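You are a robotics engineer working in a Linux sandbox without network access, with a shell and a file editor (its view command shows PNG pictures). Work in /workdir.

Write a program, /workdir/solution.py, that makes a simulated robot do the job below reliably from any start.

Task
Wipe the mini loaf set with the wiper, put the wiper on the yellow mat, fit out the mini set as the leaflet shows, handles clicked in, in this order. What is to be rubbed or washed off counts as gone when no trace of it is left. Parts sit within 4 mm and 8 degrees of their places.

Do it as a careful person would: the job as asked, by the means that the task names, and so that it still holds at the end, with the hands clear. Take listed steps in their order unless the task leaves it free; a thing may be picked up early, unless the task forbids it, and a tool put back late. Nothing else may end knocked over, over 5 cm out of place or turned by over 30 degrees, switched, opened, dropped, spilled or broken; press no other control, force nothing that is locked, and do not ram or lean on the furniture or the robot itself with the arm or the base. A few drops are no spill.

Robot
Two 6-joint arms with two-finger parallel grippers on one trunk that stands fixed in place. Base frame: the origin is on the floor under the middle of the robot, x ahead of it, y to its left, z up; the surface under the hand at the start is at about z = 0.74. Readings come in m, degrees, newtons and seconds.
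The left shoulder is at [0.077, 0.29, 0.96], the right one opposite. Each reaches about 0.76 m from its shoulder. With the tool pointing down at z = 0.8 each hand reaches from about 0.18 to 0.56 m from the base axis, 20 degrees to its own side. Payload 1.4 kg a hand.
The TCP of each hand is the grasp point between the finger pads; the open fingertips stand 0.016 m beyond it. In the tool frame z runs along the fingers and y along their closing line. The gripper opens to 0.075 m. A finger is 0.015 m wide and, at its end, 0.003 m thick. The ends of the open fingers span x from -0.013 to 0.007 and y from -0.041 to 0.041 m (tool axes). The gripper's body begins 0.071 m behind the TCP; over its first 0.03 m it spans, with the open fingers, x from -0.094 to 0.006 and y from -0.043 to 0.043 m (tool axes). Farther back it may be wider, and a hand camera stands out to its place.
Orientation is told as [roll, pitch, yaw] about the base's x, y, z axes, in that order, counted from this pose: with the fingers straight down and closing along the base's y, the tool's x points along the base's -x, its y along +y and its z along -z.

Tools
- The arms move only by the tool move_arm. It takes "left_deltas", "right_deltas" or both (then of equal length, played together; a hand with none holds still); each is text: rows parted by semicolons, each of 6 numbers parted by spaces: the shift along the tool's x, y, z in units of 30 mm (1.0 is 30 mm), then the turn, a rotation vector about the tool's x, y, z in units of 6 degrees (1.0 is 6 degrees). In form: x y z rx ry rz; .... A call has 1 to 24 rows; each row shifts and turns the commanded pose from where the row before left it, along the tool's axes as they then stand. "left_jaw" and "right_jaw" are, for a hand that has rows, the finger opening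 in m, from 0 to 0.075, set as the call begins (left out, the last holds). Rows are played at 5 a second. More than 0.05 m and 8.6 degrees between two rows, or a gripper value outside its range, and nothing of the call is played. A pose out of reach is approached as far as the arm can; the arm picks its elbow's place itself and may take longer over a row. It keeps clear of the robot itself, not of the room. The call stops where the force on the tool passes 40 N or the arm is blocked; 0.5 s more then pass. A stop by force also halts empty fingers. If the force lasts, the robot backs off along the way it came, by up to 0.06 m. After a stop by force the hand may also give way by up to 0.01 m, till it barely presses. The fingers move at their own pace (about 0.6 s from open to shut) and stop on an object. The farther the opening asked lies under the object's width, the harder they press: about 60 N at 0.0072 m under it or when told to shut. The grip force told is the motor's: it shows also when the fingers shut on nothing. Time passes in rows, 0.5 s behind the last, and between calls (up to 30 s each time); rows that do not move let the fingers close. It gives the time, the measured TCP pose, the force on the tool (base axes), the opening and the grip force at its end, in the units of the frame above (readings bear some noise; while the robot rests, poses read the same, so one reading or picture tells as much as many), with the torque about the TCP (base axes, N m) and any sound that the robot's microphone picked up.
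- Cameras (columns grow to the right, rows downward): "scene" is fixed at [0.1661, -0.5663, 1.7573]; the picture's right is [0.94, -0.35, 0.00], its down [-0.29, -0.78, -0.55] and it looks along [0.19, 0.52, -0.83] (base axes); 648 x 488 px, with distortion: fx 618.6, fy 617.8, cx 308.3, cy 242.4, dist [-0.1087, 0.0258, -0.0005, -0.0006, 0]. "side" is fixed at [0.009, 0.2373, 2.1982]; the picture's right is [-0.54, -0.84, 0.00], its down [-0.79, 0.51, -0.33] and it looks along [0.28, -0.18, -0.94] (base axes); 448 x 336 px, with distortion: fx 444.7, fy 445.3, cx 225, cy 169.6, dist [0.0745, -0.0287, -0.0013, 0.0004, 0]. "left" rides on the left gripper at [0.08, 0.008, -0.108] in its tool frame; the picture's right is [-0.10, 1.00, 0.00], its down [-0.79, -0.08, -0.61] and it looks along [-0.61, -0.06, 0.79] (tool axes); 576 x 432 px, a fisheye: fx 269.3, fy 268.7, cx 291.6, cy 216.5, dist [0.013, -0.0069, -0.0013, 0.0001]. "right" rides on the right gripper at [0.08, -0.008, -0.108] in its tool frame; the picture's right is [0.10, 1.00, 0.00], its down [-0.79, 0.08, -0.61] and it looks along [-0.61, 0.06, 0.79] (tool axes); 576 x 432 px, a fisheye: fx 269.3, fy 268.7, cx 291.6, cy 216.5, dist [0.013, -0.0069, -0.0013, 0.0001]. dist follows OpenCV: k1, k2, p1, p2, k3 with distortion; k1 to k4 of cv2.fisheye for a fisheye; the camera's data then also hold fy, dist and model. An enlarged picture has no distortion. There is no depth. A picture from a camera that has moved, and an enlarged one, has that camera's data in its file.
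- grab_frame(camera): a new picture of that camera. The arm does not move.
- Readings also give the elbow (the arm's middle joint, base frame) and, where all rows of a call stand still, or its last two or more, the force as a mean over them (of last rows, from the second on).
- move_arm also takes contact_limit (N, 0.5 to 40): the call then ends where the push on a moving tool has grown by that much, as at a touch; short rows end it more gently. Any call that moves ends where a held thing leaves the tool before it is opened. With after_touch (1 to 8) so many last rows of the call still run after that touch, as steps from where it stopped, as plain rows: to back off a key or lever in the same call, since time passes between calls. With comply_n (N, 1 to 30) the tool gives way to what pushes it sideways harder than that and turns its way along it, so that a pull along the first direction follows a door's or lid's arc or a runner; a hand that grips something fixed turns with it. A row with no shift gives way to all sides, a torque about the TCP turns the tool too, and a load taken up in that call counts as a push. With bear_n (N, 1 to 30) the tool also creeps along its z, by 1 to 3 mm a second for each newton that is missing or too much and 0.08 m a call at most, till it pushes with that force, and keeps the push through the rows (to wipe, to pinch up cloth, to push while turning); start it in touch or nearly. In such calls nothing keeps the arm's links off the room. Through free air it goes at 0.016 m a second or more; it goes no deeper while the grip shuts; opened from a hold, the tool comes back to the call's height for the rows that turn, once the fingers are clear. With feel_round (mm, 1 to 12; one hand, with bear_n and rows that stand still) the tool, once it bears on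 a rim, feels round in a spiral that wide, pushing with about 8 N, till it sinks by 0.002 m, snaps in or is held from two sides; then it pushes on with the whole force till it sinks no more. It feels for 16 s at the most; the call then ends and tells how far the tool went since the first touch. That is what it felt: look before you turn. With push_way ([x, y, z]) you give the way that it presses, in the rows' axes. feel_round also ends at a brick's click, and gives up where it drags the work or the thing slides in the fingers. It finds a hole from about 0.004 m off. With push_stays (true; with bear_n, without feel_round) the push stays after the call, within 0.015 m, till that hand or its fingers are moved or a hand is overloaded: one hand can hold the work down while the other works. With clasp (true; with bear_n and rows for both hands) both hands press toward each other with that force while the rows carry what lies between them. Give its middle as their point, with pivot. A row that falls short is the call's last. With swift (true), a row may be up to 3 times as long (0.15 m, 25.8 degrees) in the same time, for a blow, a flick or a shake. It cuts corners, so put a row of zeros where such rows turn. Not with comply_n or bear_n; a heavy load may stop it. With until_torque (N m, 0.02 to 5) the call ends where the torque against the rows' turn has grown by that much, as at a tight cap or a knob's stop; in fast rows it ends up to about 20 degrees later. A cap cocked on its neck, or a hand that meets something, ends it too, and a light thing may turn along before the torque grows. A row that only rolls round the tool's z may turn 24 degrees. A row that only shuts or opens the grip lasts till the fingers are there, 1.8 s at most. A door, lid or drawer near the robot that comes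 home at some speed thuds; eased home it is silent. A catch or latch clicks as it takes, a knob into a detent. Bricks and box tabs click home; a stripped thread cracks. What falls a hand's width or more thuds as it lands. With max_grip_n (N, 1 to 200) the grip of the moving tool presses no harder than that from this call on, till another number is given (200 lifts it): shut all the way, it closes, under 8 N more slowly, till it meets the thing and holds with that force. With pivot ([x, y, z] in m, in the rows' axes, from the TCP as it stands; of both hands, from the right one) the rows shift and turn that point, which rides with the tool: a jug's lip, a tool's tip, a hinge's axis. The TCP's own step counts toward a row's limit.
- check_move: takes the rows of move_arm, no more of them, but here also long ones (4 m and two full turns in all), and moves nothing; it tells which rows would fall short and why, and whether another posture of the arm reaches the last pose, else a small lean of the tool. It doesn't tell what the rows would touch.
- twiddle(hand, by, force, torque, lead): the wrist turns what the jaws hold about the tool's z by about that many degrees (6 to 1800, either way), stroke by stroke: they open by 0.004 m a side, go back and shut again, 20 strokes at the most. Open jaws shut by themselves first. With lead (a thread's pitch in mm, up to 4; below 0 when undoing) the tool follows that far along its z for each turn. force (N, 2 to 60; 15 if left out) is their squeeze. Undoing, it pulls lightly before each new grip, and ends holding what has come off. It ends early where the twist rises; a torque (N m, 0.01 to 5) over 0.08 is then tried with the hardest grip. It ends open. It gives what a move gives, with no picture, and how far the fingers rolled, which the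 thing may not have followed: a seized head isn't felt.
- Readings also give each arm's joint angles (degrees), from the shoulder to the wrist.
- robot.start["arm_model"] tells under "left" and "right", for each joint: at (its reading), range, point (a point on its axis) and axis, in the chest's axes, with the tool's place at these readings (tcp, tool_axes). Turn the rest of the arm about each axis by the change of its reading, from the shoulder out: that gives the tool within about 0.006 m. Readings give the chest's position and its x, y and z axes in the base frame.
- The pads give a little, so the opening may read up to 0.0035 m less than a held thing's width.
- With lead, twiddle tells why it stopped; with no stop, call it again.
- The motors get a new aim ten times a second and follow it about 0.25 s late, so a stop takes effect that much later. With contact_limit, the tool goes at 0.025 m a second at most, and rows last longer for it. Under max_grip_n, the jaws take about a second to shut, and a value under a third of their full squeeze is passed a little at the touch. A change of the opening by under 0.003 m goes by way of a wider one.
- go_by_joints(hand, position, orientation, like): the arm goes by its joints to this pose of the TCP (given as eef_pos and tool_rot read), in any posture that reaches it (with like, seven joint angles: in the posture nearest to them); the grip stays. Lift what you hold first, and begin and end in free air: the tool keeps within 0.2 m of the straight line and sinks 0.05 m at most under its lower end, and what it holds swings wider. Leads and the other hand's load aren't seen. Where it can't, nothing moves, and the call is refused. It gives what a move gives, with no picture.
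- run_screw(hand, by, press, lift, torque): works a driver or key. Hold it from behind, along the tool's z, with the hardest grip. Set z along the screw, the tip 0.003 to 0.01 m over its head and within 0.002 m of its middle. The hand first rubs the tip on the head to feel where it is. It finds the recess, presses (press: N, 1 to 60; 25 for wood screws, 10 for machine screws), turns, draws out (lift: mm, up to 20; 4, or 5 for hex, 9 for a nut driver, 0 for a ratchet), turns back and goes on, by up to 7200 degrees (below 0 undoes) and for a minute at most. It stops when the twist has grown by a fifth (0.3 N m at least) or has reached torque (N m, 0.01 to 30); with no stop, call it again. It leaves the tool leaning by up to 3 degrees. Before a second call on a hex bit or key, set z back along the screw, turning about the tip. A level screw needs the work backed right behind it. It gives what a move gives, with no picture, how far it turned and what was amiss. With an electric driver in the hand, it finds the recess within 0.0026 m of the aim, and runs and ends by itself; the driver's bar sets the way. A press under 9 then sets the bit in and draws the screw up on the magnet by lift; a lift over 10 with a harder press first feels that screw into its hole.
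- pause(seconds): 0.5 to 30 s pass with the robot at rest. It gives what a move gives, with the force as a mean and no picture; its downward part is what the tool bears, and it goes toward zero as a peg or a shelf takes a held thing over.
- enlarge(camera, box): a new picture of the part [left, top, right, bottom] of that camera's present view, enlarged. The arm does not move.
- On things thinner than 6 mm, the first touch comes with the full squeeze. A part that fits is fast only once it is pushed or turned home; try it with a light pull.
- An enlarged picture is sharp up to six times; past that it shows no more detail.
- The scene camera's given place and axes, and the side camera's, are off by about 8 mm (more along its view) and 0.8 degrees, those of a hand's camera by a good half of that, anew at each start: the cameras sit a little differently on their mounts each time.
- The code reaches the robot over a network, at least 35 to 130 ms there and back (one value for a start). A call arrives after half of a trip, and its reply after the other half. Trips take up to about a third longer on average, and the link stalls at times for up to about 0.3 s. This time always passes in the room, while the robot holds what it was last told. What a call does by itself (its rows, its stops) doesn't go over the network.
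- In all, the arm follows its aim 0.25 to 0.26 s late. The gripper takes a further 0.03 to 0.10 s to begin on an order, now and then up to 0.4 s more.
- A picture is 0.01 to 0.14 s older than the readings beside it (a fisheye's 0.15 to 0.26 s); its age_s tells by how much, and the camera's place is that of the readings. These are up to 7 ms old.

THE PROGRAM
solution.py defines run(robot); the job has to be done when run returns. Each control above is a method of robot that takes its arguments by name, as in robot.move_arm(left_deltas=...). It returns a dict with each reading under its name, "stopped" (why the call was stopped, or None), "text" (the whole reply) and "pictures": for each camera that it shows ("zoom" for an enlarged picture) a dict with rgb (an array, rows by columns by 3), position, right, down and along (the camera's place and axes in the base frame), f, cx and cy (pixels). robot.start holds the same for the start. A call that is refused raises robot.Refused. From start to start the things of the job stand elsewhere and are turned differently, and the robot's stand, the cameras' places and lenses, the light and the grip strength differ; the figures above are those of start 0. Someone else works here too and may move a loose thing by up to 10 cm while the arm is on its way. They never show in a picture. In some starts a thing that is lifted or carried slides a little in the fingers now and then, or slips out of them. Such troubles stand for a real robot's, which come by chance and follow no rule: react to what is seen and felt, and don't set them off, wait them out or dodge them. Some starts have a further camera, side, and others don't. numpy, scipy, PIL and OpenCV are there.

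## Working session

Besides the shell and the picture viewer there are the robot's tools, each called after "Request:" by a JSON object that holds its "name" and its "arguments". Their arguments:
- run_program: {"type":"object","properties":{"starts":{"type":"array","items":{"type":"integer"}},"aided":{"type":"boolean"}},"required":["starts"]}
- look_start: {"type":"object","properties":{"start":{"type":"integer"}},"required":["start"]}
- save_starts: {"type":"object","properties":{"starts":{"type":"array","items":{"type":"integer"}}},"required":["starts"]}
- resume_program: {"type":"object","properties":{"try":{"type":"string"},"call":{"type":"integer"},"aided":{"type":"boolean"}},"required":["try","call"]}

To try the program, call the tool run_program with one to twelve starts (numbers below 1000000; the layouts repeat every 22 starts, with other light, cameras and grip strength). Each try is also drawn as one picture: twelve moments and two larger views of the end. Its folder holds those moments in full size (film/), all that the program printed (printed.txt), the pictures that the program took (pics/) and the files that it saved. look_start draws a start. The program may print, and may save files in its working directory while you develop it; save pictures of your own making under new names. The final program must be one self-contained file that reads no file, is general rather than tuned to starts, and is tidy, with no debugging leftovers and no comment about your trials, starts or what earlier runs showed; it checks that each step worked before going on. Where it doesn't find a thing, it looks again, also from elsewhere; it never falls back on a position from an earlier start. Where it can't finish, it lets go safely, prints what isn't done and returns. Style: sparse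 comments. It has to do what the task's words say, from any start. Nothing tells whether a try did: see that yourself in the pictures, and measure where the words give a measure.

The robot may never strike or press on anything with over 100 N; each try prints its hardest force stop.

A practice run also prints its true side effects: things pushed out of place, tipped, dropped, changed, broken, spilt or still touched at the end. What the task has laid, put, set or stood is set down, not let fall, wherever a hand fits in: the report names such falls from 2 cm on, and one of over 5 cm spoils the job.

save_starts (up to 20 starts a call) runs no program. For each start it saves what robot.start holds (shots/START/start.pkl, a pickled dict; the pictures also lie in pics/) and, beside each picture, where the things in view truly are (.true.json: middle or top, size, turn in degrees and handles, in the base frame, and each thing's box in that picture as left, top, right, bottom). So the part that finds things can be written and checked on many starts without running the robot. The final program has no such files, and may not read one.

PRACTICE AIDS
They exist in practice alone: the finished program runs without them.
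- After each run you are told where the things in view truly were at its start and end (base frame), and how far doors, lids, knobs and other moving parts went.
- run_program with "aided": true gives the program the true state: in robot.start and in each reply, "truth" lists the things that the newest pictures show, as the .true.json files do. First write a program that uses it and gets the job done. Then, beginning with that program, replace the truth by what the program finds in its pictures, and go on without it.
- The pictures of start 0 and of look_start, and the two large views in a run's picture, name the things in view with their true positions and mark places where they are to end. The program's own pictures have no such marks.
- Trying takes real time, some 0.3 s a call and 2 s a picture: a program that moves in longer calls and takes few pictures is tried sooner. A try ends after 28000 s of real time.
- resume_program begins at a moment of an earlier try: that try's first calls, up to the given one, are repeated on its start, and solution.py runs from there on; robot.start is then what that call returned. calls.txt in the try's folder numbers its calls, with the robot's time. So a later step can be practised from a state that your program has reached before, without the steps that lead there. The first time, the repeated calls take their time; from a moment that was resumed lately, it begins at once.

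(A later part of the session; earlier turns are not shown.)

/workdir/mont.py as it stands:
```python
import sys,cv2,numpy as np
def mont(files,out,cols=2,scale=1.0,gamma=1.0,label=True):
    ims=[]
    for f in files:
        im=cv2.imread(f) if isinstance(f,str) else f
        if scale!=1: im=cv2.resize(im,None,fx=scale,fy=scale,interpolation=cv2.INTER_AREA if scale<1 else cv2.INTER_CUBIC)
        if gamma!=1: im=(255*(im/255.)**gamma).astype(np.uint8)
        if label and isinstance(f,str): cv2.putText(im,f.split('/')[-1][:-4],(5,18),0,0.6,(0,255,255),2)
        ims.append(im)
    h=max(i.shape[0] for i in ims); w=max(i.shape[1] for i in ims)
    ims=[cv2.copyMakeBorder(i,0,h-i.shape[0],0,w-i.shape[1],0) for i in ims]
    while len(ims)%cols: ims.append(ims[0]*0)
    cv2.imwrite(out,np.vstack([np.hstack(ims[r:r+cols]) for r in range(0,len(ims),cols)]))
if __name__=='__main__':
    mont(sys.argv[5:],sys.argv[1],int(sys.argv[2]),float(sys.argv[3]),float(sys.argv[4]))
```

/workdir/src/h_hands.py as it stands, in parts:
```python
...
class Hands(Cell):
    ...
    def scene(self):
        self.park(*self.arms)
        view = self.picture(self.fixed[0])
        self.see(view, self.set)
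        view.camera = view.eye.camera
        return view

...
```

View /workdir/tmp/a.png

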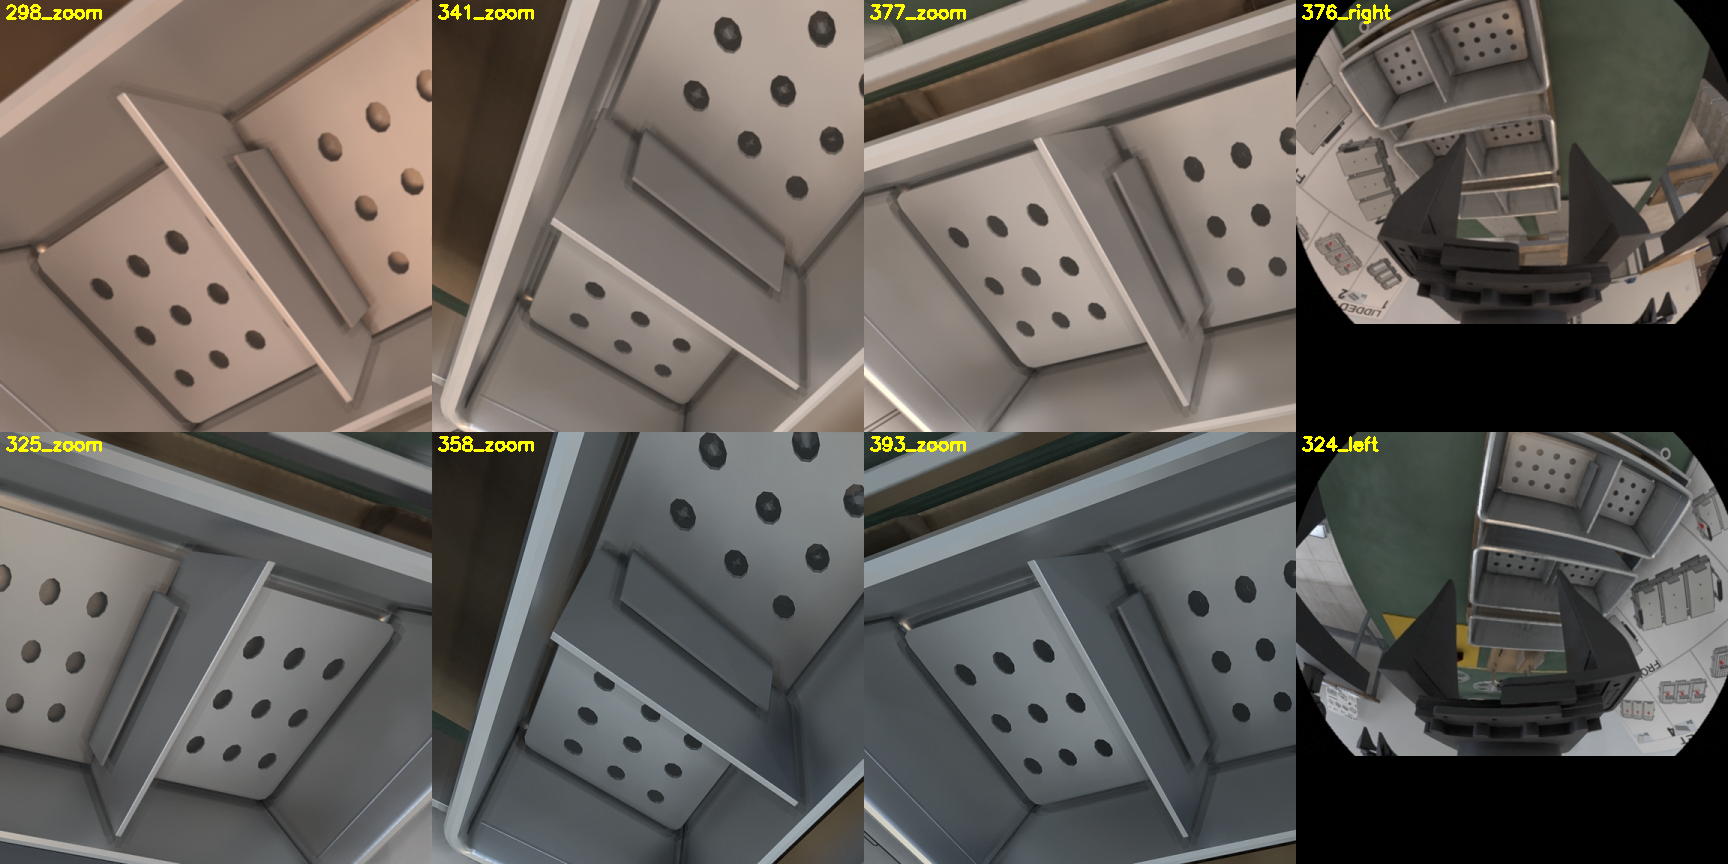

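```bash
cd /workdir && ./mk final && cmp solution.py runs/034_start80/solution.py && echo same
```

```text
2099 solution.py
same
```

Request:
{"name": "run_program", "arguments": {"starts": [92,93,94,95,96,97,98,99,100,101,102,103]}}

```text
start 92: the program ran to its end; ended at 1051 s after 663 calls; force stops 0; side effects: none; picture: runs/036_start92/film.png
truly, at the start (base frame, m): wiper middle [0.384, -0.266, 0.751]; mini loaf set middle [0.54, 0.01, 0.772], turned -90.0 degrees; yellow mat top [0.385, -0.268, 0.744], turned -90.0 degrees; pierced false floor middle [0.343, 0.106, 0.752], turned -95.0 degrees; tin divider middle [0.522, -0.224, 0.764], turned -90.0 degrees; mini sliding lid middle [0.342, 0.256, 0.755], turned 174.0 degrees; pierced false floor middle [0.336, 0.023, 0.752], turned -91.0 degrees; tin divider middle [0.56, -0.224, 0.764], turned -90.0 degrees; mini sliding lid middle [0.465, 0.285, 0.755], turned 174.0 degrees; pierced false floor middle [0.352, -0.066, 0.752], turned -87.0 degrees; tin divider middle [0.598, -0.224, 0.764], turned -90.0 degrees; mini sliding lid middle [0.581, 0.284, 0.755], turned -176.0 degrees; carrying handle middle [0.56, -0.294, 0.778], turned -90.0 degrees; carrying handle middle [0.56, -0.336, 0.778], turned -90.0 degrees; five-hole plate middle [0.385, -0.485, 0.748], turned -65.0 degrees; red spacer middle [0.325, -0.615, 0.752], turned 180.0 degrees
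truly, at the end (base frame, m): wiper middle [0.38, -0.252, 0.759]; mini loaf set middle [0.541, 0.011, 0.772], turned -90.0 degrees; yellow mat top [0.385, -0.268, 0.744], turned -90.0 degrees; pierced false floor middle [0.541, -0.086, 0.76], turned -90.0 degrees; tin divider middle [0.542, 0.109, 0.775], turned -90.0 degrees; mini sliding lid middle [0.541, 0.11, 0.805], turned -90.0 degrees; pierced false floor middle [0.543, 0.01, 0.76], turned -90.0 degrees; tin divider middle [0.542, 0.01, 0.775], turned -90.0 degrees; mini sliding lid middle [0.541, 0.012, 0.805], turned -90.0 degrees; pierced false floor middle [0.543, 0.109, 0.76], turned -90.0 degrees; tin divider middle [0.542, -0.088, 0.775], turned -90.0 degrees; mini sliding lid middle [0.54, -0.086, 0.805], turned -90.0 degrees; carrying handle middle [0.541, -0.141, 0.798], turned -90.0 degrees; carrying handle middle [0.542, 0.163, 0.798], turned -90.0 degrees; red spacer middle [0.325, -0.615, 0.752], turned 180.0 degrees; five-hole plate middle [0.385, -0.485, 0.748], turned -65.0 degrees

start 93: the program ran to its end; ended at 892 s after 598 calls; force stops 0; side effects: none; picture: runs/036_start93/film.png
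truly, at the start (base frame, m): wiper middle [0.384, -0.266, 0.751]; mini loaf set middle [0.54, 0.01, 0.772], turned -90.0 degrees; yellow mat top [0.385, -0.268, 0.744], turned -90.0 degrees; pierced false floor middle [0.347, 0.115, 0.752], turned 89.0 degrees; tin divider middle [0.522, -0.224, 0.764], turned -90.0 degrees; mini sliding lid middle [0.343, 0.293, 0.755], turned -173.0 degrees; pierced false floor middle [0.344, 0.038, 0.752], turned -90.0 degrees; tin divider middle [0.56, -0.224, 0.764], turned -90.0 degrees; mini sliding lid middle [0.458, 0.302, 0.755], turned -175.0 degrees; pierced false floor middle [0.357, -0.106, 0.754], turned 58.0 degrees; tin divider middle [0.598, -0.224, 0.764], turned -90.0 degrees; mini sliding lid middle [0.65, 0.269, 0.755], turned 73.0 degrees; carrying handle middle [0.56, -0.294, 0.778], turned -90.0 degrees; carrying handle middle [0.56, -0.336, 0.778], turned -90.0 degrees; five-hole plate middle [0.385, -0.485, 0.748], turned -65.0 degrees
truly, at the end (base frame, m): wiper middle [0.393, -0.269, 0.756]; mini loaf set middle [0.541, 0.012, 0.772], turned -90.0 degrees; yellow mat top [0.385, -0.268, 0.744], turned -90.0 degrees; pierced false floor middle [0.542, -0.087, 0.76], turned 90.0 degrees; tin divider middle [0.541, 0.109, 0.775], turned -90.0 degrees; mini sliding lid middle [0.541, 0.11, 0.805], turned -90.0 degrees; pierced false floor middle [0.543, 0.012, 0.76], turned -90.0 degrees; tin divider middle [0.543, 0.013, 0.775], turned -90.0 degrees; mini sliding lid middle [0.541, 0.012, 0.805], turned -90.0 degrees; pierced false floor middle [0.541, 0.109, 0.76], turned 90.0 degrees; tin divider middle [0.542, -0.086, 0.775], turned -90.0 degrees; mini sliding lid middle [0.54, -0.087, 0.805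], turned -90.0 degrees; carrying handle middle [0.541, -0.14, 0.798], turned -90.0 degrees; carrying handle middle [0.542, 0.164, 0.798], turned -90.0 degrees; red spacer middle [0.325, -0.615, 0.752], turned 180.0 degrees; five-hole plate middle [0.385, -0.485, 0.748], turned -65.0 degrees

start 94: the program ran to its end; ended at 872 s after 572 calls; force stops 0; side effects: none; picture: runs/036_start94/film.png
truly, at the start (base frame, m): wiper middle [0.384, -0.166, 0.751]; mini loaf set middle [0.54, 0.11, 0.772], turned -90.0 degrees; yellow mat top [0.385, -0.168, 0.744], turned -90.0 degrees; pierced false floor middle [0.355, 0.211, 0.752], turned -94.0 degrees; tin divider middle [0.522, -0.124, 0.764], turned -90.0 degrees; mini sliding lid middle [0.335, 0.35, 0.755], turned 169.0 degrees; pierced false floor middle [0.362, 0.118, 0.752], turned -88.0 degrees; tin divider middle [0.56, -0.124, 0.764], turned -90.0 degrees; mini sliding lid middle [0.465, 0.389, 0.755], turned 174.0 degrees; pierced false floor middle [0.346, 0.016, 0.752], turned -92.0 degrees; tin divider middle [0.598, -0.124, 0.764], turned -90.0 degrees; mini sliding lid middle [0.574, 0.386, 0.755], turned -180.0 degrees; carrying handle middle [0.56, -0.194, 0.778], turned -90.0 degrees; carrying handle middle [0.56, -0.236, 0.778], turned -90.0 degrees; red spacer middle [0.325, -0.515, 0.752], turned 180.0 degrees; five-hole plate middle [0.385, -0.385, 0.748], turned -65.0 degrees
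truly, at the end (base frame, m): wiper middle [0.387, -0.172, 0.756]; mini loaf set middle [0.542, 0.108, 0.772], turned -90.0 degrees; yellow mat top [0.385, -0.168, 0.744], turned -90.0 degrees; pierced false floor middle [0.542, 0.009, 0.76], turned -90.0 degrees; tin divider middle [0.54, 0.205, 0.775], turned -90.0 degrees; mini sliding lid middle [0.541, 0.107, 0.805], turned -90.0 degrees; pierced false floor middle [0.542, 0.107, 0.76], turned -90.0 degrees; tin divider middle [0.542, 0.108, 0.775], turned -90.0 degrees; mini sliding lid middle [0.541, 0.205, 0.805], turned -90.0 degrees; pierced false floor middle [0.541, 0.206, 0.76], turned -90.0 degrees; tin divider middle [0.542, 0.009, 0.775], turned -90.0 degrees; mini sliding lid middle [0.54, 0.009, 0.805], turned -90.0 degrees; carrying handle middle [0.542, 0.26, 0.798], turned -90.0 degrees; carrying handle middle [0.541, -0.044, 0.798], turned -90.0 degrees; red spacer middle [0.325, -0.515, 0.752], turned 180.0 degrees; short silver post middle [0.37, -0.575, 0.771], turned 180.0 degrees

start 95: the program ran to its end; ended at 893 s after 597 calls; force stops 0; side effects: none; picture: runs/036_start95/film.png
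truly, at the start (base frame, m): wiper middle [0.384, -0.216, 0.751]; mini loaf set middle [0.54, 0.06, 0.772], turned -90.0 degrees; yellow mat top [0.385, -0.218, 0.744], turned -90.0 degrees; pierced false floor middle [0.338, 0.139, 0.752], turned 95.0 degrees; tin divider middle [0.522, -0.174, 0.764], turned -90.0 degrees; mini sliding lid middle [0.325, 0.337, 0.755], turned 174.0 degrees; pierced false floor middle [0.35, 0.053, 0.752], turned -95.0 degrees; tin divider middle [0.56, -0.174, 0.764], turned -90.0 degrees; mini sliding lid middle [0.451, 0.324, 0.755], turned -172.0 degrees; pierced false floor middle [0.349, -0.036, 0.752], turned -90.0 degrees; tin divider middle [0.598, -0.174, 0.764], turned -90.0 degrees; mini sliding lid middle [0.588, 0.353, 0.755], turned -179.0 degrees; carrying handle middle [0.56, -0.244, 0.778], turned -90.0 degrees; carrying handle middle [0.56, -0.286, 0.778], turned -90.0 degrees; red spacer middle [0.325, -0.565, 0.752], turned 180.0 degrees; five-hole plate middle [0.385, -0.435, 0.748], turned -65.0 degrees
truly, at the end (base frame, m): wiper middle [0.38, -0.207, 0.76]; mini loaf set middle [0.541, 0.059, 0.772], turned -90.0 degrees; yellow mat top [0.385, -0.218, 0.744], turned -90.0 degrees; pierced false floor middle [0.542, -0.039, 0.76], turned 90.0 degrees; tin divider middle [0.541, 0.157, 0.775], turned -90.0 degrees; mini sliding lid middle [0.541, 0.156, 0.805], turned -90.0 degrees; pierced false floor middle [0.541, 0.059, 0.76], turned -90.0 degrees; tin divider middle [0.541, 0.059, 0.775], turned -90.0 degrees; mini sliding lid middle [0.541, 0.058, 0.805], turned -90.0 degrees; pierced false floor middle [0.542, 0.155, 0.76], turned -90.0 degrees; tin divider middle [0.542, -0.04, 0.775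], turned -90.0 degrees; mini sliding lid middle [0.541, -0.04, 0.805], turned -90.0 degrees; carrying handle middle [0.541, -0.093, 0.798], turned -90.0 degrees; carrying handle middle [0.542, 0.211, 0.798], turned -90.0 degrees; red spacer middle [0.325, -0.565, 0.752], turned 180.0 degrees; short silver post middle [0.37, -0.625, 0.771], turned 180.0 degrees

start 96: the program ran to its end; ended at 898 s after 573 calls; force stops 0; side effects: none; picture: runs/036_start96/film.png
truly, at the start (base frame, m): wiper middle [0.384, -0.216, 0.751]; mini loaf set middle [0.54, 0.06, 0.772], turned -90.0 degrees; yellow mat top [0.385, -0.218, 0.744], turned -90.0 degrees; pierced false floor middle [0.344, 0.151, 0.752], turned -100.0 degrees; tin divider middle [0.522, -0.174, 0.764], turned -90.0 degrees; mini sliding lid middle [0.32, 0.308, 0.755], turned -8.0 degrees; pierced false floor middle [0.36, 0.047, 0.752], turned -88.0 degrees; tin divider middle [0.56, -0.174, 0.764], turned -90.0 degrees; mini sliding lid middle [0.433, 0.333, 0.755], turned -178.0 degrees; pierced false floor middle [0.357, -0.048, 0.752], turned -88.0 degrees; tin divider middle [0.598, -0.174, 0.764], turned -90.0 degrees; mini sliding lid middle [0.662, 0.378, 0.755], turned -79.0 degrees; carrying handle middle [0.56, -0.244, 0.778], turned -90.0 degrees; carrying handle middle [0.56, -0.286, 0.778], turned -90.0 degrees; red spacer middle [0.325, -0.565, 0.752], turned 180.0 degrees; five-hole plate middle [0.385, -0.435, 0.748], turned -65.0 degrees
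truly, at the end (base frame, m): wiper middle [0.374, -0.204, 0.757]; mini loaf set middle [0.541, 0.058, 0.772], turned -90.0 degrees; yellow mat top [0.385, -0.218, 0.744], turned -90.0 degrees; pierced false floor middle [0.541, -0.039, 0.76], turned -90.0 degrees; tin divider middle [0.54, 0.155, 0.775], turned -90.0 degrees; mini sliding lid middle [0.541, 0.156, 0.805], turned -90.0 degrees; pierced false floor middle [0.54, 0.058, 0.76], turned -90.0 degrees; tin divider middle [0.54, 0.059, 0.775], turned -90.0 degrees; mini sliding lid middle [0.54, 0.058, 0.805], turned -91.0 degrees; pierced false floor middle [0.541, 0.155, 0.76], turned -90.0 degrees; tin divider middle [0.54, -0.039, 0.775], turned -90.0 degrees; mini sliding lid middle [0.54, -0.04, 0.805], turned -90.0 degrees; carrying handle middle [0.541, -0.094, 0.798], turned -90.0 degrees; carrying handle middle [0.542, 0.21, 0.798], turned -90.0 degrees; red spacer middle [0.325, -0.565, 0.752], turned 180.0 degrees; short silver post middle [0.37, -0.625, 0.771], turned 180.0 degrees

start 97: the program ran to its end; ended at 849 s after 574 calls; force stops 0; side effects: none; picture: runs/036_start97/film.png
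truly, at the start (base frame, m): wiper middle [0.384, -0.166, 0.751]; mini loaf set middle [0.54, 0.11, 0.772], turned -90.0 degrees; yellow mat top [0.385, -0.168, 0.744], turned -90.0 degrees; pierced false floor middle [0.36, 0.223, 0.752], turned -91.0 degrees; tin divider middle [0.522, -0.124, 0.764], turned -90.0 degrees; mini sliding lid middle [0.304, 0.361, 0.755], turned 176.0 degrees; pierced false floor middle [0.358, 0.13, 0.752], turned -95.0 degrees; tin divider middle [0.56, -0.124, 0.764], turned -90.0 degrees; mini sliding lid middle [0.424, 0.396, 0.755], turned -180.0 degrees; pierced false floor middle [0.348, -0.007, 0.754], turned 124.0 degrees; tin divider middle [0.598, -0.124, 0.764], turned -90.0 degrees; mini sliding lid middle [0.692, 0.406, 0.755], turned 109.0 degrees; carrying handle middle [0.56, -0.194, 0.778], turned -90.0 degrees; carrying handle middle [0.56, -0.236, 0.778], turned -90.0 degrees; red spacer middle [0.325, -0.515, 0.752], turned -180.0 degrees; five-hole plate middle [0.385, -0.385, 0.748], turned -65.0 degrees
truly, at the end (base frame, m): wiper middle [0.385, -0.185, 0.756]; mini loaf set middle [0.541, 0.109, 0.772], turned -90.0 degrees; yellow mat top [0.385, -0.168, 0.744], turned -90.0 degrees; pierced false floor middle [0.54, 0.206, 0.76], turned -90.0 degrees; tin divider middle [0.54, 0.206, 0.775], turned -90.0 degrees; mini sliding lid middle [0.541, 0.109, 0.805], turned -90.0 degrees; pierced false floor middle [0.541, 0.108, 0.76], turned -90.0 degrees; tin divider middle [0.542, 0.107, 0.775], turned -90.0 degrees; mini sliding lid middle [0.54, 0.206, 0.805], turned -90.0 degrees; pierced false floor middle [0.542, 0.01, 0.76], turned 90.0 degrees; tin divider middle [0.542, 0.009, 0.775], turned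 -90.0 degrees; mini sliding lid middle [0.541, 0.011, 0.805], turned -90.0 degrees; carrying handle middle [0.541, 0.261, 0.798], turned -90.0 degrees; carrying handle middle [0.542, -0.043, 0.798], turned -90.0 degrees; red spacer middle [0.325, -0.515, 0.752], turned -180.0 degrees; short silver post middle [0.37, -0.575, 0.771], turned -180.0 degrees

start 98: the program ran to its end; ended at 1920 s after 1351 calls; force stops 0; side effects: none; picture: runs/036_start98/film.png
truly, at the start (base frame, m): wiper middle [0.384, -0.216, 0.751]; mini loaf set middle [0.54, 0.06, 0.772], turned -90.0 degrees; yellow mat top [0.385, -0.218, 0.744], turned -90.0 degrees; pierced false floor middle [0.362, 0.168, 0.752], turned -87.0 degrees; tin divider middle [0.522, -0.174, 0.764], turned -90.0 degrees; mini sliding lid middle [0.33, 0.353, 0.755], turned 176.0 degrees; pierced false floor middle [0.359, 0.077, 0.752], turned -79.0 degrees; tin divider middle [0.56, -0.174, 0.764], turned -90.0 degrees; mini sliding lid middle [0.448, 0.325, 0.755], turned -174.0 degrees; pierced false floor middle [0.346, -0.026, 0.752], turned -85.0 degrees; tin divider middle [0.598, -0.174, 0.764], turned -90.0 degrees; mini sliding lid middle [0.564, 0.34, 0.755], turned -175.0 degrees; carrying handle middle [0.56, -0.244, 0.778], turned -90.0 degrees; carrying handle middle [0.56, -0.286, 0.778], turned -90.0 degrees; red spacer middle [0.325, -0.565, 0.752], turned 180.0 degrees; five-hole plate middle [0.385, -0.435, 0.748], turned -65.0 degrees
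truly, at the end (base frame, m): wiper middle [0.368, -0.223, 0.759]; mini loaf set middle [0.636, 0.054, 0.819], turned -90.0 degrees; yellow mat top [0.385, -0.218, 0.744], turned -90.0 degrees; pierced false floor middle [0.641, -0.044, 0.809], turned -90.0 degrees; tin divider middle [0.632, 0.153, 0.82], turned -90.0 degrees; mini sliding lid middle [0.559, 0.152, 0.807], turned -90.0 degrees; pierced false floor middle [0.641, 0.055, 0.809], turned -90.0 degrees; tin divider middle [0.637, 0.055, 0.824], turned -90.0 degrees; mini sliding lid middle [0.529, 0.059, 0.761], turned -89.0 degrees; pierced false floor middle [0.641, 0.151, 0.808], turned -90.0 degrees; tin divider middle [0.632, -0.044, 0.82], turned -90.0 degrees; mini sliding lid middle [0.564, 0.34, 0.755], turned -175.0 degrees; carrying handle middle [0.56, -0.244, 0.778], turned -90.0 degrees; carrying handle middle [0.56, -0.286, 0.778], turned -90.0 degrees; red spacer middle [0.325, -0.565, 0.752], turned 180.0 degrees; short silver post middle [0.37, -0.625, 0.771], turned 180.0 degrees
Stopped: a lid does not go to its place. Not done: the lids; the handles; the last check.

start 99: the program ran to its end; ended at 861 s after 556 calls; force stops 0; side effects: none; picture: runs/036_start99/film.png
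truly, at the start (base frame, m): wiper middle [0.384, -0.116, 0.751]; mini loaf set middle [0.54, 0.16, 0.772], turned -90.0 degrees; yellow mat top [0.385, -0.118, 0.744], turned -90.0 degrees; pierced false floor middle [0.367, 0.255, 0.752], turned -92.0 degrees; tin divider middle [0.522, -0.074, 0.764], turned -90.0 degrees; mini sliding lid middle [0.316, 0.433, 0.755], turned 178.0 degrees; pierced false floor middle [0.329, 0.161, 0.752], turned 98.0 degrees; tin divider middle [0.56, -0.074, 0.764], turned -90.0 degrees; mini sliding lid middle [0.462, 0.421, 0.755], turned 178.0 degrees; pierced false floor middle [0.357, 0.044, 0.752], turned -90.0 degrees; tin divider middle [0.598, -0.074, 0.764], turned -90.0 degrees; mini sliding lid middle [0.578, 0.446, 0.755], turned 178.0 degrees; carrying handle middle [0.56, -0.144, 0.778], turned -90.0 degrees; carrying handle middle [0.56, -0.186, 0.778], turned -90.0 degrees; red spacer middle [0.325, -0.465, 0.752], turned 180.0 degrees; short silver post middle [0.37, -0.525, 0.771], turned 180.0 degrees
truly, at the end (base frame, m): wiper middle [0.388, -0.134, 0.759]; mini loaf set middle [0.541, 0.158, 0.772], turned -90.0 degrees; yellow mat top [0.385, -0.118, 0.744], turned -90.0 degrees; pierced false floor middle [0.54, 0.059, 0.76], turned -90.0 degrees; tin divider middle [0.54, 0.255, 0.775], turned -90.0 degrees; mini sliding lid middle [0.541, 0.157, 0.805], turned -90.0 degrees; pierced false floor middle [0.541, 0.158, 0.76], turned 90.0 degrees; tin divider middle [0.542, 0.157, 0.775], turned -90.0 degrees; mini sliding lid middle [0.541, 0.255, 0.805], turned -90.0 degrees; pierced false floor middle [0.541, 0.255, 0.76], turned -90.0 degrees; tin divider middle [0.539, 0.061, 0.775],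 turned -90.0 degrees; mini sliding lid middle [0.541, 0.059, 0.805], turned -90.0 degrees; carrying handle middle [0.542, 0.31, 0.798], turned -90.0 degrees; carrying handle middle [0.541, 0.006, 0.798], turned -90.0 degrees; red spacer middle [0.325, -0.465, 0.752], turned 180.0 degrees; short silver post middle [0.37, -0.525, 0.771], turned 180.0 degrees

start 100: the program ran to its end; ended at 804 s after 555 calls; force stops 0; side effects: none; picture: runs/036_start100/film.png
truly, at the start (base frame, m): wiper middle [0.384, -0.116, 0.751]; mini loaf set middle [0.54, 0.16, 0.772], turned -90.0 degrees; yellow mat top [0.385, -0.118, 0.744], turned -90.0 degrees; pierced false floor middle [0.36, 0.242, 0.752], turned 89.0 degrees; tin divider middle [0.522, -0.074, 0.764], turned -90.0 degrees; mini sliding lid middle [0.341, 0.451, 0.755], turned 172.0 degrees; pierced false floor middle [0.365, 0.122, 0.752], turned 72.0 degrees; tin divider middle [0.56, -0.074, 0.764], turned -90.0 degrees; mini sliding lid middle [0.46, 0.429, 0.755], turned -177.0 degrees; pierced false floor middle [0.356, 0.02, 0.752], turned 95.0 degrees; tin divider middle [0.598, -0.074, 0.764], turned -90.0 degrees; mini sliding lid middle [0.64, 0.457, 0.755], turned 70.0 degrees; carrying handle middle [0.56, -0.144, 0.778], turned -90.0 degrees; carrying handle middle [0.56, -0.186, 0.778], turned -90.0 degrees; red spacer middle [0.325, -0.465, 0.752], turned 180.0 degrees; short silver post middle [0.37, -0.525, 0.771], turned 180.0 degrees
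truly, at the end (base frame, m): wiper middle [0.385, -0.118, 0.756]; mini loaf set middle [0.541, 0.158, 0.772], turned -90.0 degrees; yellow mat top [0.385, -0.118, 0.744], turned -90.0 degrees; pierced false floor middle [0.541, 0.059, 0.76], turned 91.0 degrees; tin divider middle [0.541, 0.255, 0.775], turned -90.0 degrees; mini sliding lid middle [0.54, 0.157, 0.805], turned -90.0 degrees; pierced false floor middle [0.54, 0.158, 0.76], turned 90.0 degrees; mini sliding lid middle [0.541, 0.256, 0.805], turned -90.0 degrees; pierced false floor middle [0.54, 0.255, 0.76], turned 90.0 degrees; tin divider middle [0.541, 0.061, 0.775], turned -89.0 degrees; mini sliding lid middle [0.54, 0.059, 0.805], turned -90.0 degrees; carrying handle middle [0.541, 0.31, 0.798], turned -90.0 degrees; carrying handle middle [0.541, 0.006, 0.798], turned -90.0 degrees; red spacer middle [0.325, -0.465, 0.752], turned 180.0 degrees; short silver post middle [0.37, -0.525, 0.771], turned 180.0 degrees; plain silver cup middle [0.318, -0.7, 0.753], turned 180.0 degrees

start 101: the program ran to its end; ended at 1078 s after 733 calls; force stops 0; side effects: none; picture: runs/036_start101/film.png
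truly, at the start (base frame, m): wiper middle [0.384, -0.216, 0.751]; mini loaf set middle [0.54, 0.06, 0.772], turned -90.0 degrees; yellow mat top [0.385, -0.218, 0.744], turned -90.0 degrees; pierced false floor middle [0.349, 0.163, 0.752], turned -80.0 degrees; tin divider middle [0.522, -0.174, 0.764], turned -90.0 degrees; mini sliding lid middle [0.327, 0.321, 0.755], turned -177.0 degrees; pierced false floor middle [0.349, 0.074, 0.752], turned -93.0 degrees; tin divider middle [0.56, -0.174, 0.764], turned -90.0 degrees; mini sliding lid middle [0.447, 0.35, 0.755], turned -176.0 degrees; pierced false floor middle [0.358, -0.05, 0.752], turned -77.0 degrees; tin divider middle [0.598, -0.174, 0.764], turned -90.0 degrees; mini sliding lid middle [0.578, 0.345, 0.755], turned -173.0 degrees; carrying handle middle [0.56, -0.244, 0.778], turned -90.0 degrees; carrying handle middle [0.56, -0.286, 0.778], turned -90.0 degrees; red spacer middle [0.325, -0.565, 0.752], turned 180.0 degrees; five-hole plate middle [0.385, -0.435, 0.748], turned -65.0 degrees
truly, at the end (base frame, m): wiper middle [0.371, -0.183, 0.759]; mini loaf set middle [0.541, 0.058, 0.772], turned -90.0 degrees; yellow mat top [0.385, -0.218, 0.744], turned -90.0 degrees; pierced false floor middle [0.541, -0.039, 0.76], turned -90.0 degrees; tin divider middle [0.54, 0.155, 0.775], turned -90.0 degrees; mini sliding lid middle [0.54, 0.155, 0.805], turned -90.0 degrees; pierced false floor middle [0.54, 0.058, 0.76], turned -90.0 degrees; tin divider middle [0.539, 0.059, 0.775], turned -90.0 degrees; mini sliding lid middle [0.54, 0.057, 0.805], turned -90.0 degrees; pierced false floor middle [0.539, 0.155, 0.76], turned -90.0 degrees; tin divider middle [0.541, -0.039, 0.775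], turned -90.0 degrees; mini sliding lid middle [0.541, -0.04, 0.805], turned -90.0 degrees; carrying handle middle [0.542, -0.094, 0.798], turned -90.0 degrees; carrying handle middle [0.541, 0.21, 0.798], turned -90.0 degrees; red spacer middle [0.325, -0.565, 0.752], turned 180.0 degrees; short silver post middle [0.37, -0.625, 0.771], turned 180.0 degrees

start 102: the program ran to its end; ended at 936 s after 608 calls; force stops 0; side effects: none; picture: runs/036_start102/film.png
truly, at the start (base frame, m): wiper middle [0.384, -0.216, 0.751]; mini loaf set middle [0.54, 0.06, 0.772], turned -90.0 degrees; yellow mat top [0.385, -0.218, 0.744], turned -90.0 degrees; pierced false floor middle [0.358, 0.15, 0.752], turned -84.0 degrees; tin divider middle [0.522, -0.174, 0.764], turned -90.0 degrees; mini sliding lid middle [0.337, 0.291, 0.755], turned 178.0 degrees; pierced false floor middle [0.342, 0.066, 0.752], turned -84.0 degrees; tin divider middle [0.56, -0.174, 0.764], turned -90.0 degrees; mini sliding lid middle [0.456, 0.334, 0.755], turned 171.0 degrees; pierced false floor middle [0.354, -0.024, 0.752], turned -102.0 degrees; tin divider middle [0.598, -0.174, 0.764], turned -90.0 degrees; mini sliding lid middle [0.573, 0.346, 0.755], turned 176.0 degrees; carrying handle middle [0.56, -0.244, 0.778], turned -90.0 degrees; carrying handle middle [0.56, -0.286, 0.778], turned -90.0 degrees; red spacer middle [0.325, -0.565, 0.752], turned 180.0 degrees; five-hole plate middle [0.385, -0.435, 0.748], turned -65.0 degrees
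truly, at the end (base frame, m): wiper middle [0.388, -0.214, 0.758]; mini loaf set middle [0.541, 0.06, 0.772], turned -90.0 degrees; yellow mat top [0.385, -0.218, 0.744], turned -90.0 degrees; pierced false floor middle [0.542, -0.038, 0.76], turned -90.0 degrees; tin divider middle [0.541, 0.158, 0.775], turned -90.0 degrees; mini sliding lid middle [0.541, 0.157, 0.805], turned -90.0 degrees; pierced false floor middle [0.543, 0.061, 0.76], turned -90.0 degrees; tin divider middle [0.542, 0.061, 0.775], turned -90.0 degrees; mini sliding lid middle [0.54, 0.059, 0.805], turned -90.0 degrees; pierced false floor middle [0.542, 0.158, 0.76], turned -90.0 degrees; tin divider middle [0.543, -0.037, 0.775], turned -90.0 degrees; mini sliding lid middle [0.54, -0.038, 0.805], turned -90.0 degrees; carrying handle middle [0.541, -0.092, 0.798], turned -90.0 degrees; carrying handle middle [0.542, 0.212, 0.798], turned -90.0 degrees; red spacer middle [0.325, -0.565, 0.752], turned 180.0 degrees; short silver post middle [0.37, -0.625, 0.771], turned 180.0 degrees

start 103: the program ran to its end; ended at 977 s after 636 calls; force stops 0; side effects: none; picture: runs/036_start103/film.png
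truly, at the start (base frame, m): wiper middle [0.384, -0.216, 0.751]; mini loaf set middle [0.54, 0.06, 0.772], turned -90.0 degrees; yellow mat top [0.385, -0.218, 0.744], turned -90.0 degrees; pierced false floor middle [0.358, 0.147, 0.752], turned -83.0 degrees; tin divider middle [0.522, -0.174, 0.764], turned -90.0 degrees; mini sliding lid middle [0.324, 0.317, 0.755], turned 159.0 degrees; pierced false floor middle [0.353, 0.046, 0.752], turned -93.0 degrees; tin divider middle [0.56, -0.174, 0.764], turned -90.0 degrees; mini sliding lid middle [0.453, 0.357, 0.755], turned 180.0 degrees; pierced false floor middle [0.345, -0.036, 0.752], turned -91.0 degrees; tin divider middle [0.598, -0.174, 0.764], turned -90.0 degrees; mini sliding lid middle [0.579, 0.329, 0.755], turned -178.0 degrees; carrying handle middle [0.56, -0.244, 0.778], turned -90.0 degrees; carrying handle middle [0.56, -0.286, 0.778], turned -90.0 degrees; red spacer middle [0.325, -0.565, 0.752], turned 180.0 degrees; five-hole plate middle [0.385, -0.435, 0.748], turned -65.0 degrees
truly, at the end (base frame, m): wiper middle [0.403, -0.227, 0.757]; mini loaf set middle [0.542, 0.058, 0.772], turned -90.0 degrees; yellow mat top [0.385, -0.218, 0.744], turned -90.0 degrees; pierced false floor middle [0.543, -0.04, 0.76], turned -90.0 degrees; tin divider middle [0.543, 0.155, 0.775], turned -90.0 degrees; mini sliding lid middle [0.541, 0.156, 0.805], turned -90.0 degrees; pierced false floor middle [0.541, 0.059, 0.76], turned -91.0 degrees; tin divider middle [0.54, 0.059, 0.775], turned -91.0 degrees; mini sliding lid middle [0.541, 0.058, 0.805], turned -90.0 degrees; pierced false floor middle [0.543, 0.155, 0.76], turned -90.0 degrees; tin divider middle [0.543, -0.04, 0.775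], turned -90.0 degrees; mini sliding lid middle [0.541, -0.04, 0.805], turned -90.0 degrees; carrying handle middle [0.541, -0.094, 0.798], turned -90.0 degrees; carrying handle middle [0.542, 0.21, 0.798], turned -90.0 degrees; red spacer middle [0.325, -0.565, 0.752], turned 180.0 degrees; short silver post middle [0.37, -0.625, 0.771], turned 180.0 degrees
```

View /workdir/runs/036_start98/film.png

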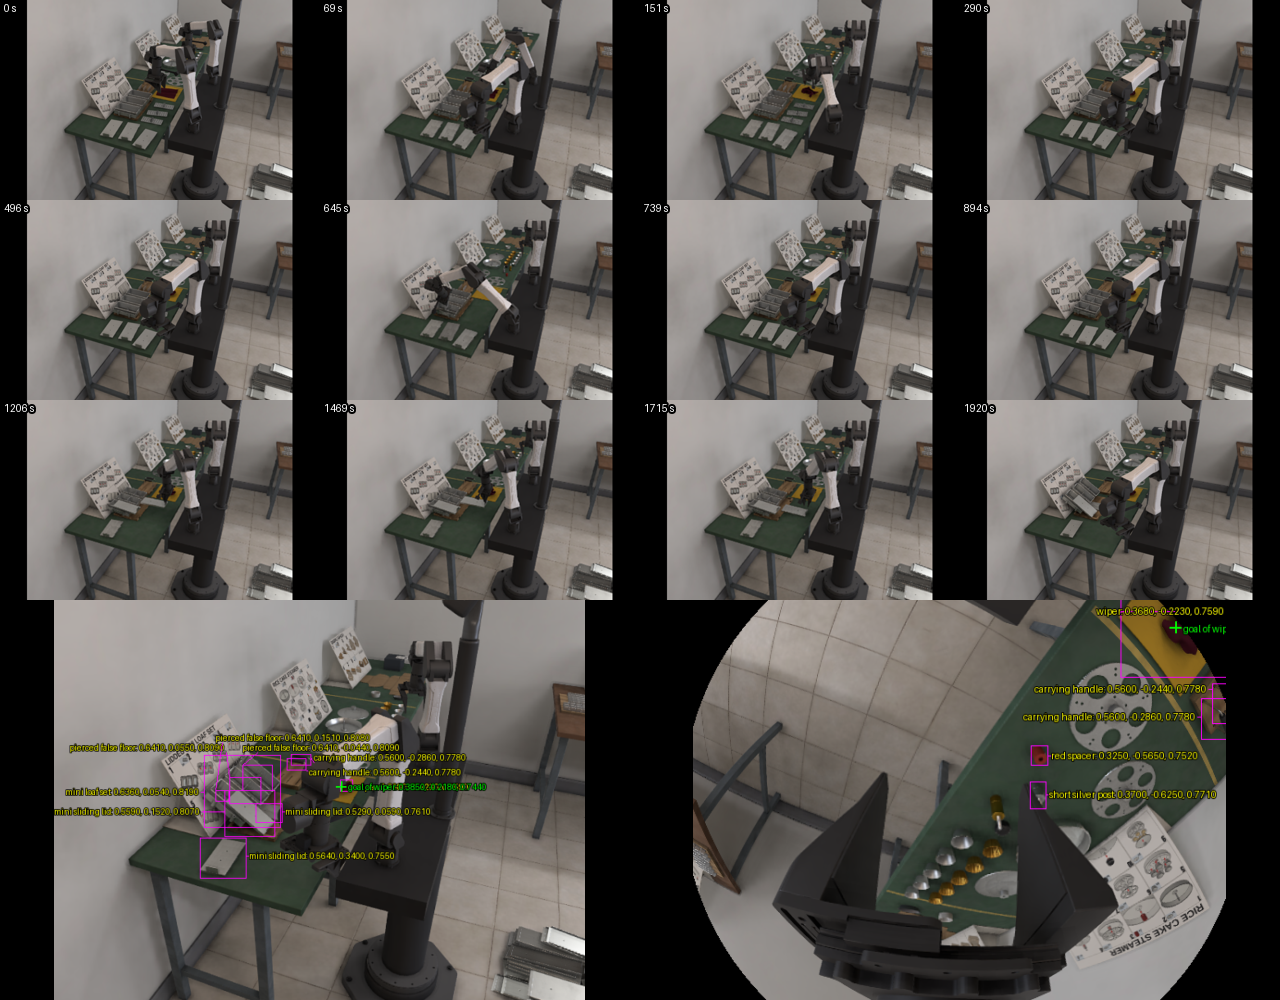

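```bash
cd /workdir; ls runs/036_start98/pics/*.png | xargs -n1 basename | sort -n | sed 's/.png//' | awk -F_ '$1>380 && $1<900' | tr '\n' ' '; grep go_by runs/036_start98/calls.txt | tr '\n' ';'
```

```text
384_left 385_zoom 396_left 397_zoom 402_zoom 409_zoom 417_zoom 424_zoom 435_left 436_zoom 439_scene 443_right 444_zoom 453_right 454_zoom 459_zoom 472_left 473_zoom 476_scene 480_right 481_zoom 485_scene 488_right 491_right 494_right 497_right 500_right 503_right 506_right 507_zoom 511_right 512_zoom 520_right 521_zoom 525_zoom 534_right 535_zoom 538_right 539_zoom 547_right 548_zoom 553_zoom 561_zoom 569_zoom 577_zoom 587_right 588_zoom 592_scene 595_left 596_zoom 599_scene 602_left 605_left 608_left 611_left 614_left 617_left 620_left 624_left 627_left 630_left 631_zoom 634_left 635_zoom 645_left 646_zoom 653_left 654_zoom 659_left 660_zoom 668_left 669_zoom 675_left 676_zoom 683_left 684_zoom 688_scene 691_left 692_zoom 701_left 702_zoom 709_left 710_zoom 714_left 715_zoom 727_scene 730_left 733_left 736_left 739_left 742_left 745_left 748_left 751_left 754_left 758_left 759_zoom 762_left 763_zoom 772_left 773_zoom 779_left 780_zoom 783_left 784_zoom 790_left 791_zoom 794_left 795_zoom 802_left 803_zoom 806_left 807_zoom 814_left 815_zoom 818_left 819_zoom 825_left 826_zoom 829_left 830_zoom 836_left 837_zoom 844_left 845_zoom 848_left 849_zoom 858_left 859_zoom 867_left 868_zoom 871_left 872_zoom 879_left 880_zoom 883_left 884_zoom 890_left 891_zoom 894_left 895_zoom 1 0.8 s go_by_joints;3 5.5 s go_by_joints;675 1077.3 s go_by_joints;916 1386.8 s go_by_joints;
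```

```bash
cd /workdir && P=runs/036_start98/pics; ./py mont.py tmp/a.png 4 0.75 0.8 $P/645_left.png $P/653_left.png $P/659_left.png $P/668_left.png $P/675_left.png $P/683_left.png $P/701_left.png $P/709_left.png $P/714_left.png $P/727_scene.png $P/730_left.png $P/733_left.png; sed -n 640,680p runs/036_start98/calls.txt | tr '\n' ';'
```

```text
640 1035.2 s move_arm;641 1036.3 s pause;642 1036.5 s grab_frame;643 1036.9 s enlarge;644 1038.5 s move_arm;645 1039.7 s move_arm;646 1040.5 s move_arm;647 1041.5 s move_arm;648 1042.8 s move_arm;649 1043.8 s move_arm;650 1047.6 s move_arm;651 1048.8 s pause;652 1048.9 s grab_frame;653 1049.3 s enlarge;654 1051.0 s move_arm;655 1052.2 s move_arm;656 1053.0 s move_arm;657 1054.0 s move_arm;658 1055.7 s move_arm;659 1056.8 s pause;660 1056.9 s grab_frame;661 1057.4 s enlarge;662 1063.5 s move_arm;663 1065.2 s move_arm;664 1066.3 s pause;665 1066.4 s grab_frame;666 1066.9 s enlarge;667 1068.5 s move_arm;668 1069.6 s move_arm;669 1070.6 s move_arm;670 1071.8 s move_arm;671 1072.9 s move_arm;672 1074.0 s move_arm;673 1074.9 s move_arm;674 1076.5 s move_arm;675 1077.3 s go_by_joints;676 1081.2 s move_arm;677 1082.3 s pause;678 1082.4 s grab_frame;679 1086.7 s move_arm;680 1087.8 s pause;
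```

View /workdir/tmp/a.png

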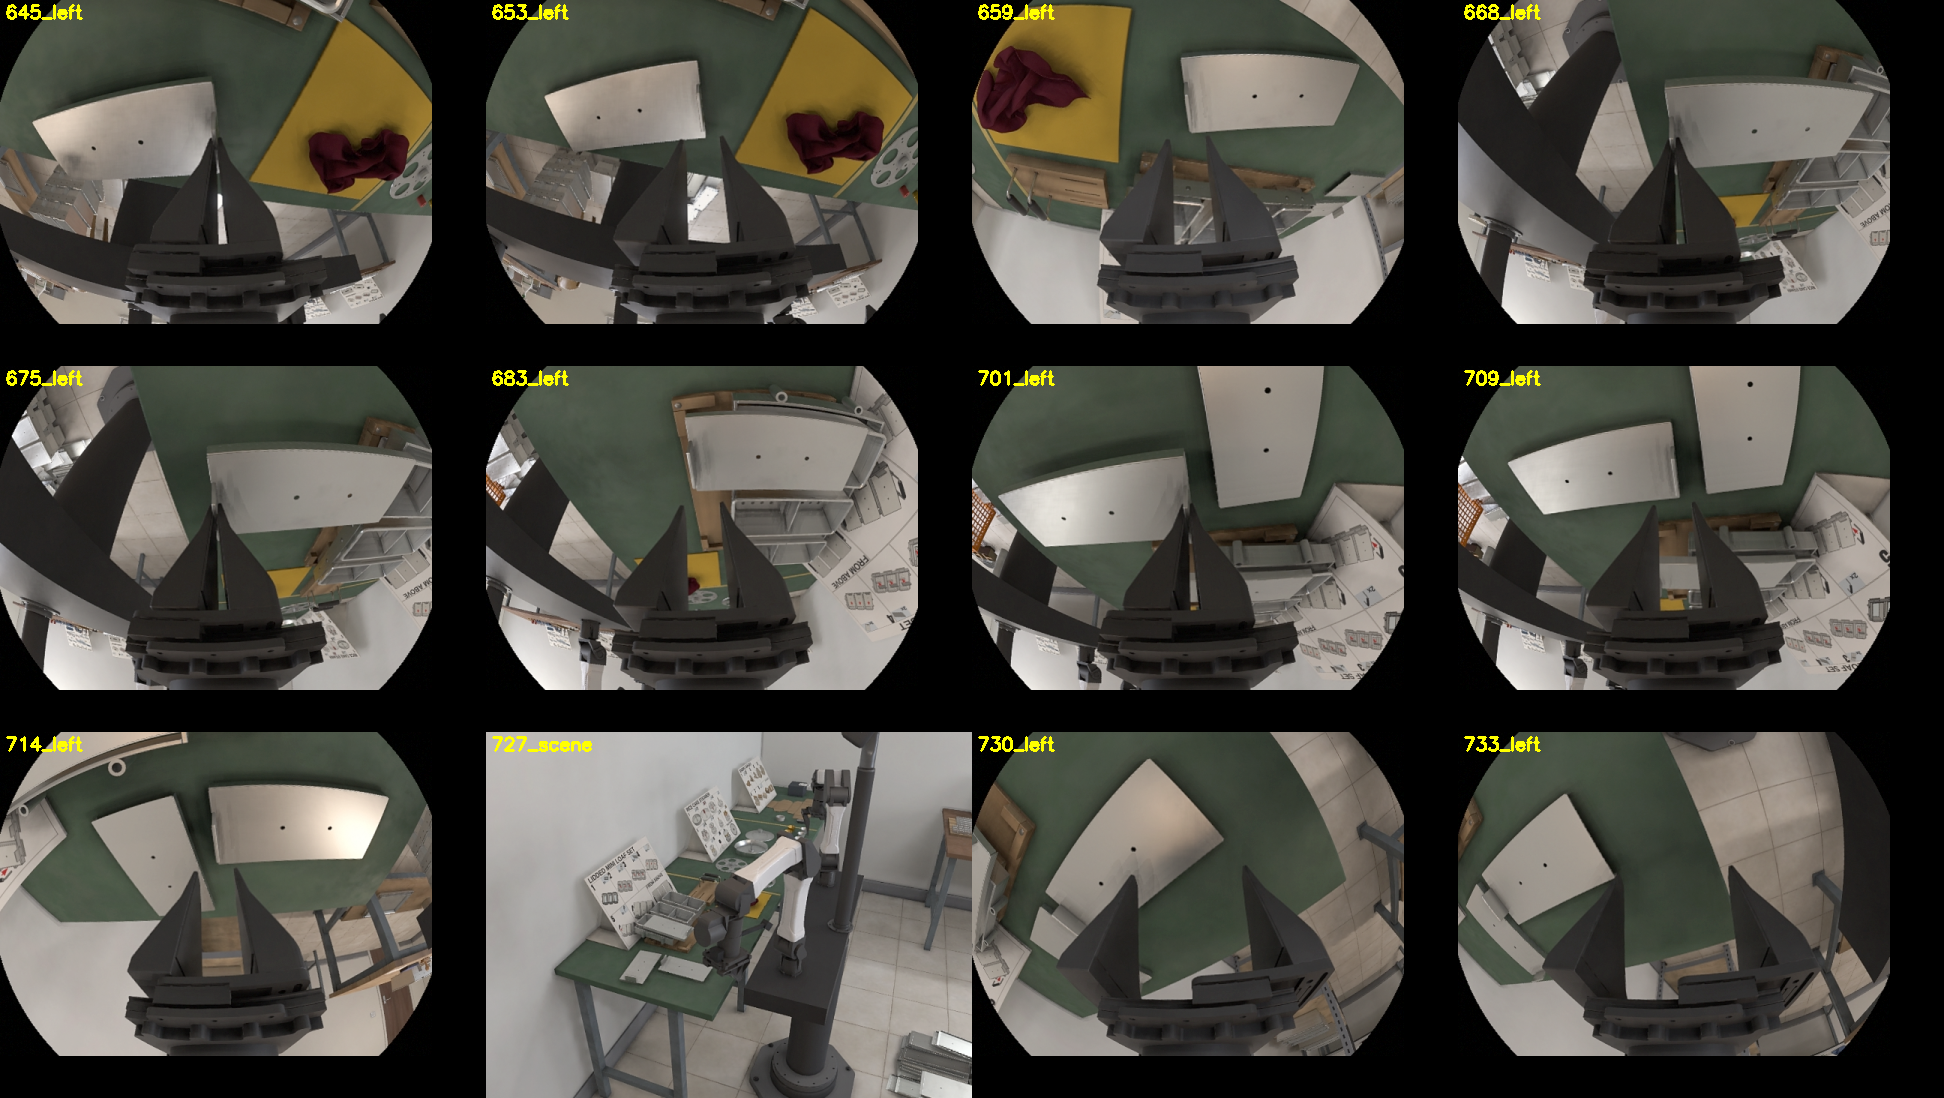

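```bash
cd /workdir && cat > tmp/v.py <<'EOF'
import cv2,glob,os
from mont import mont
fs=sorted(glob.glob('runs/036_start98/pics/*scene.png'),key=lambda f:int(os.path.basename(f).split('_')[0]))
ims=[]
for f in fs[1:19]:
    im=cv2.resize(cv2.imread(f)[190:310,170:320],None,fx=2,fy=2,interpolation=cv2.INTER_CUBIC)
    cv2.putText(im,os.path.basename(f)[:4],(5,18),0,0.6,(0,255,255),2); ims.append(im)
mont(ims,'tmp/a.png',6,1.0,0.8)
P='runs/036_start98/pics/'
mont([P+n+'.png' for n in ('023_left','396_left','435_left','587_right','668_left','675_left','676_zoom','683_left')],'tmp/b.png',4,0.8,0.8)
EOF
./py tmp/v.py;  ls runs/036_start98/pics/*.png | xargs -n1 basename | sort -n | sed 's/.png//' | awk -F_ '$1<380' | tr '\n' ' '
```

```text
000_left 000_right 000_scene 000_side 007_scene 008_zoom 009_zoom 011_zoom 012_side 013_zoom 014_zoom 015_zoom 016_zoom 020_left 024_left 030_right 034_right 039_scene 042_right 046_right 088_scene 089_side 094_left 157_scene 158_scene 159_side 162_left 163_zoom 166_left 167_zoom 170_left 171_zoom 176_right 177_zoom 180_scene 181_side 185_left 222_scene 223_scene 224_side 227_left 228_zoom 231_scene 235_left 236_zoom 245_left 246_zoom 256_left 257_zoom 260_left 261_zoom 270_left 271_zoom 281_left 282_zoom 286_scene 289_left 290_zoom 298_left 299_zoom 309_left 310_zoom 314_scene 318_right 319_zoom 327_right 328_zoom 339_right 340_zoom 343_right 344_zoom 347_scene 351_right 352_zoom 360_right 361_zoom 366_zoom 377_right 378_zoom [ WARN:0@0.242] global loadsave.cpp:275 findDecoder imread_('runs/036_start98/pics/023_left.png'): can't open/read file: check file path/integrity
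Traceback (most recent call last):
  File "/workdir/tmp/v.py", line 10, in <module>
    mont([P+n+'.png' for n in ('023_left','396_left','435_left','587_right','668_left','675_left','676_zoom','683_left')],'tmp/b.png',4,0.8,0.8)
    ~~~~^^^^^^^^^^^^^^^^^^^^^^^^^^^^^^^^^^^^^^^^^^^^^^^^^^^^^^^^^^^^^^^^^^^^^^^^^^^^^^^^^^^^^^^^^^^^^^^^^^^^^^^^^^^^^^^^^^^^^^^^^^^^^^^^^^^^^^^^
  File "/workdir/mont.py", line 6, in mont
    if scale!=1: im=cv2.resize(im,None,fx=scale,fy=scale,interpolation=cv2.INTER_AREA if scale<1 else cv2.INTER_CUBIC)
                    ~~~~~~~~~~^^^^^^^^^^^^^^^^^^^^^^^^^^^^^^^^^^^^^^^^^^^^^^^^^^^^^^^^^^^^^^^^^^^^^^^^^^^^^^^^^^^^^^^^
cv2.error: OpenCV(4.12.0) /io/opencv/modules/imgproc/src/resize.cpp:4208: error: (-215:Assertion failed) !ssize.empty() in function 'resize'
```

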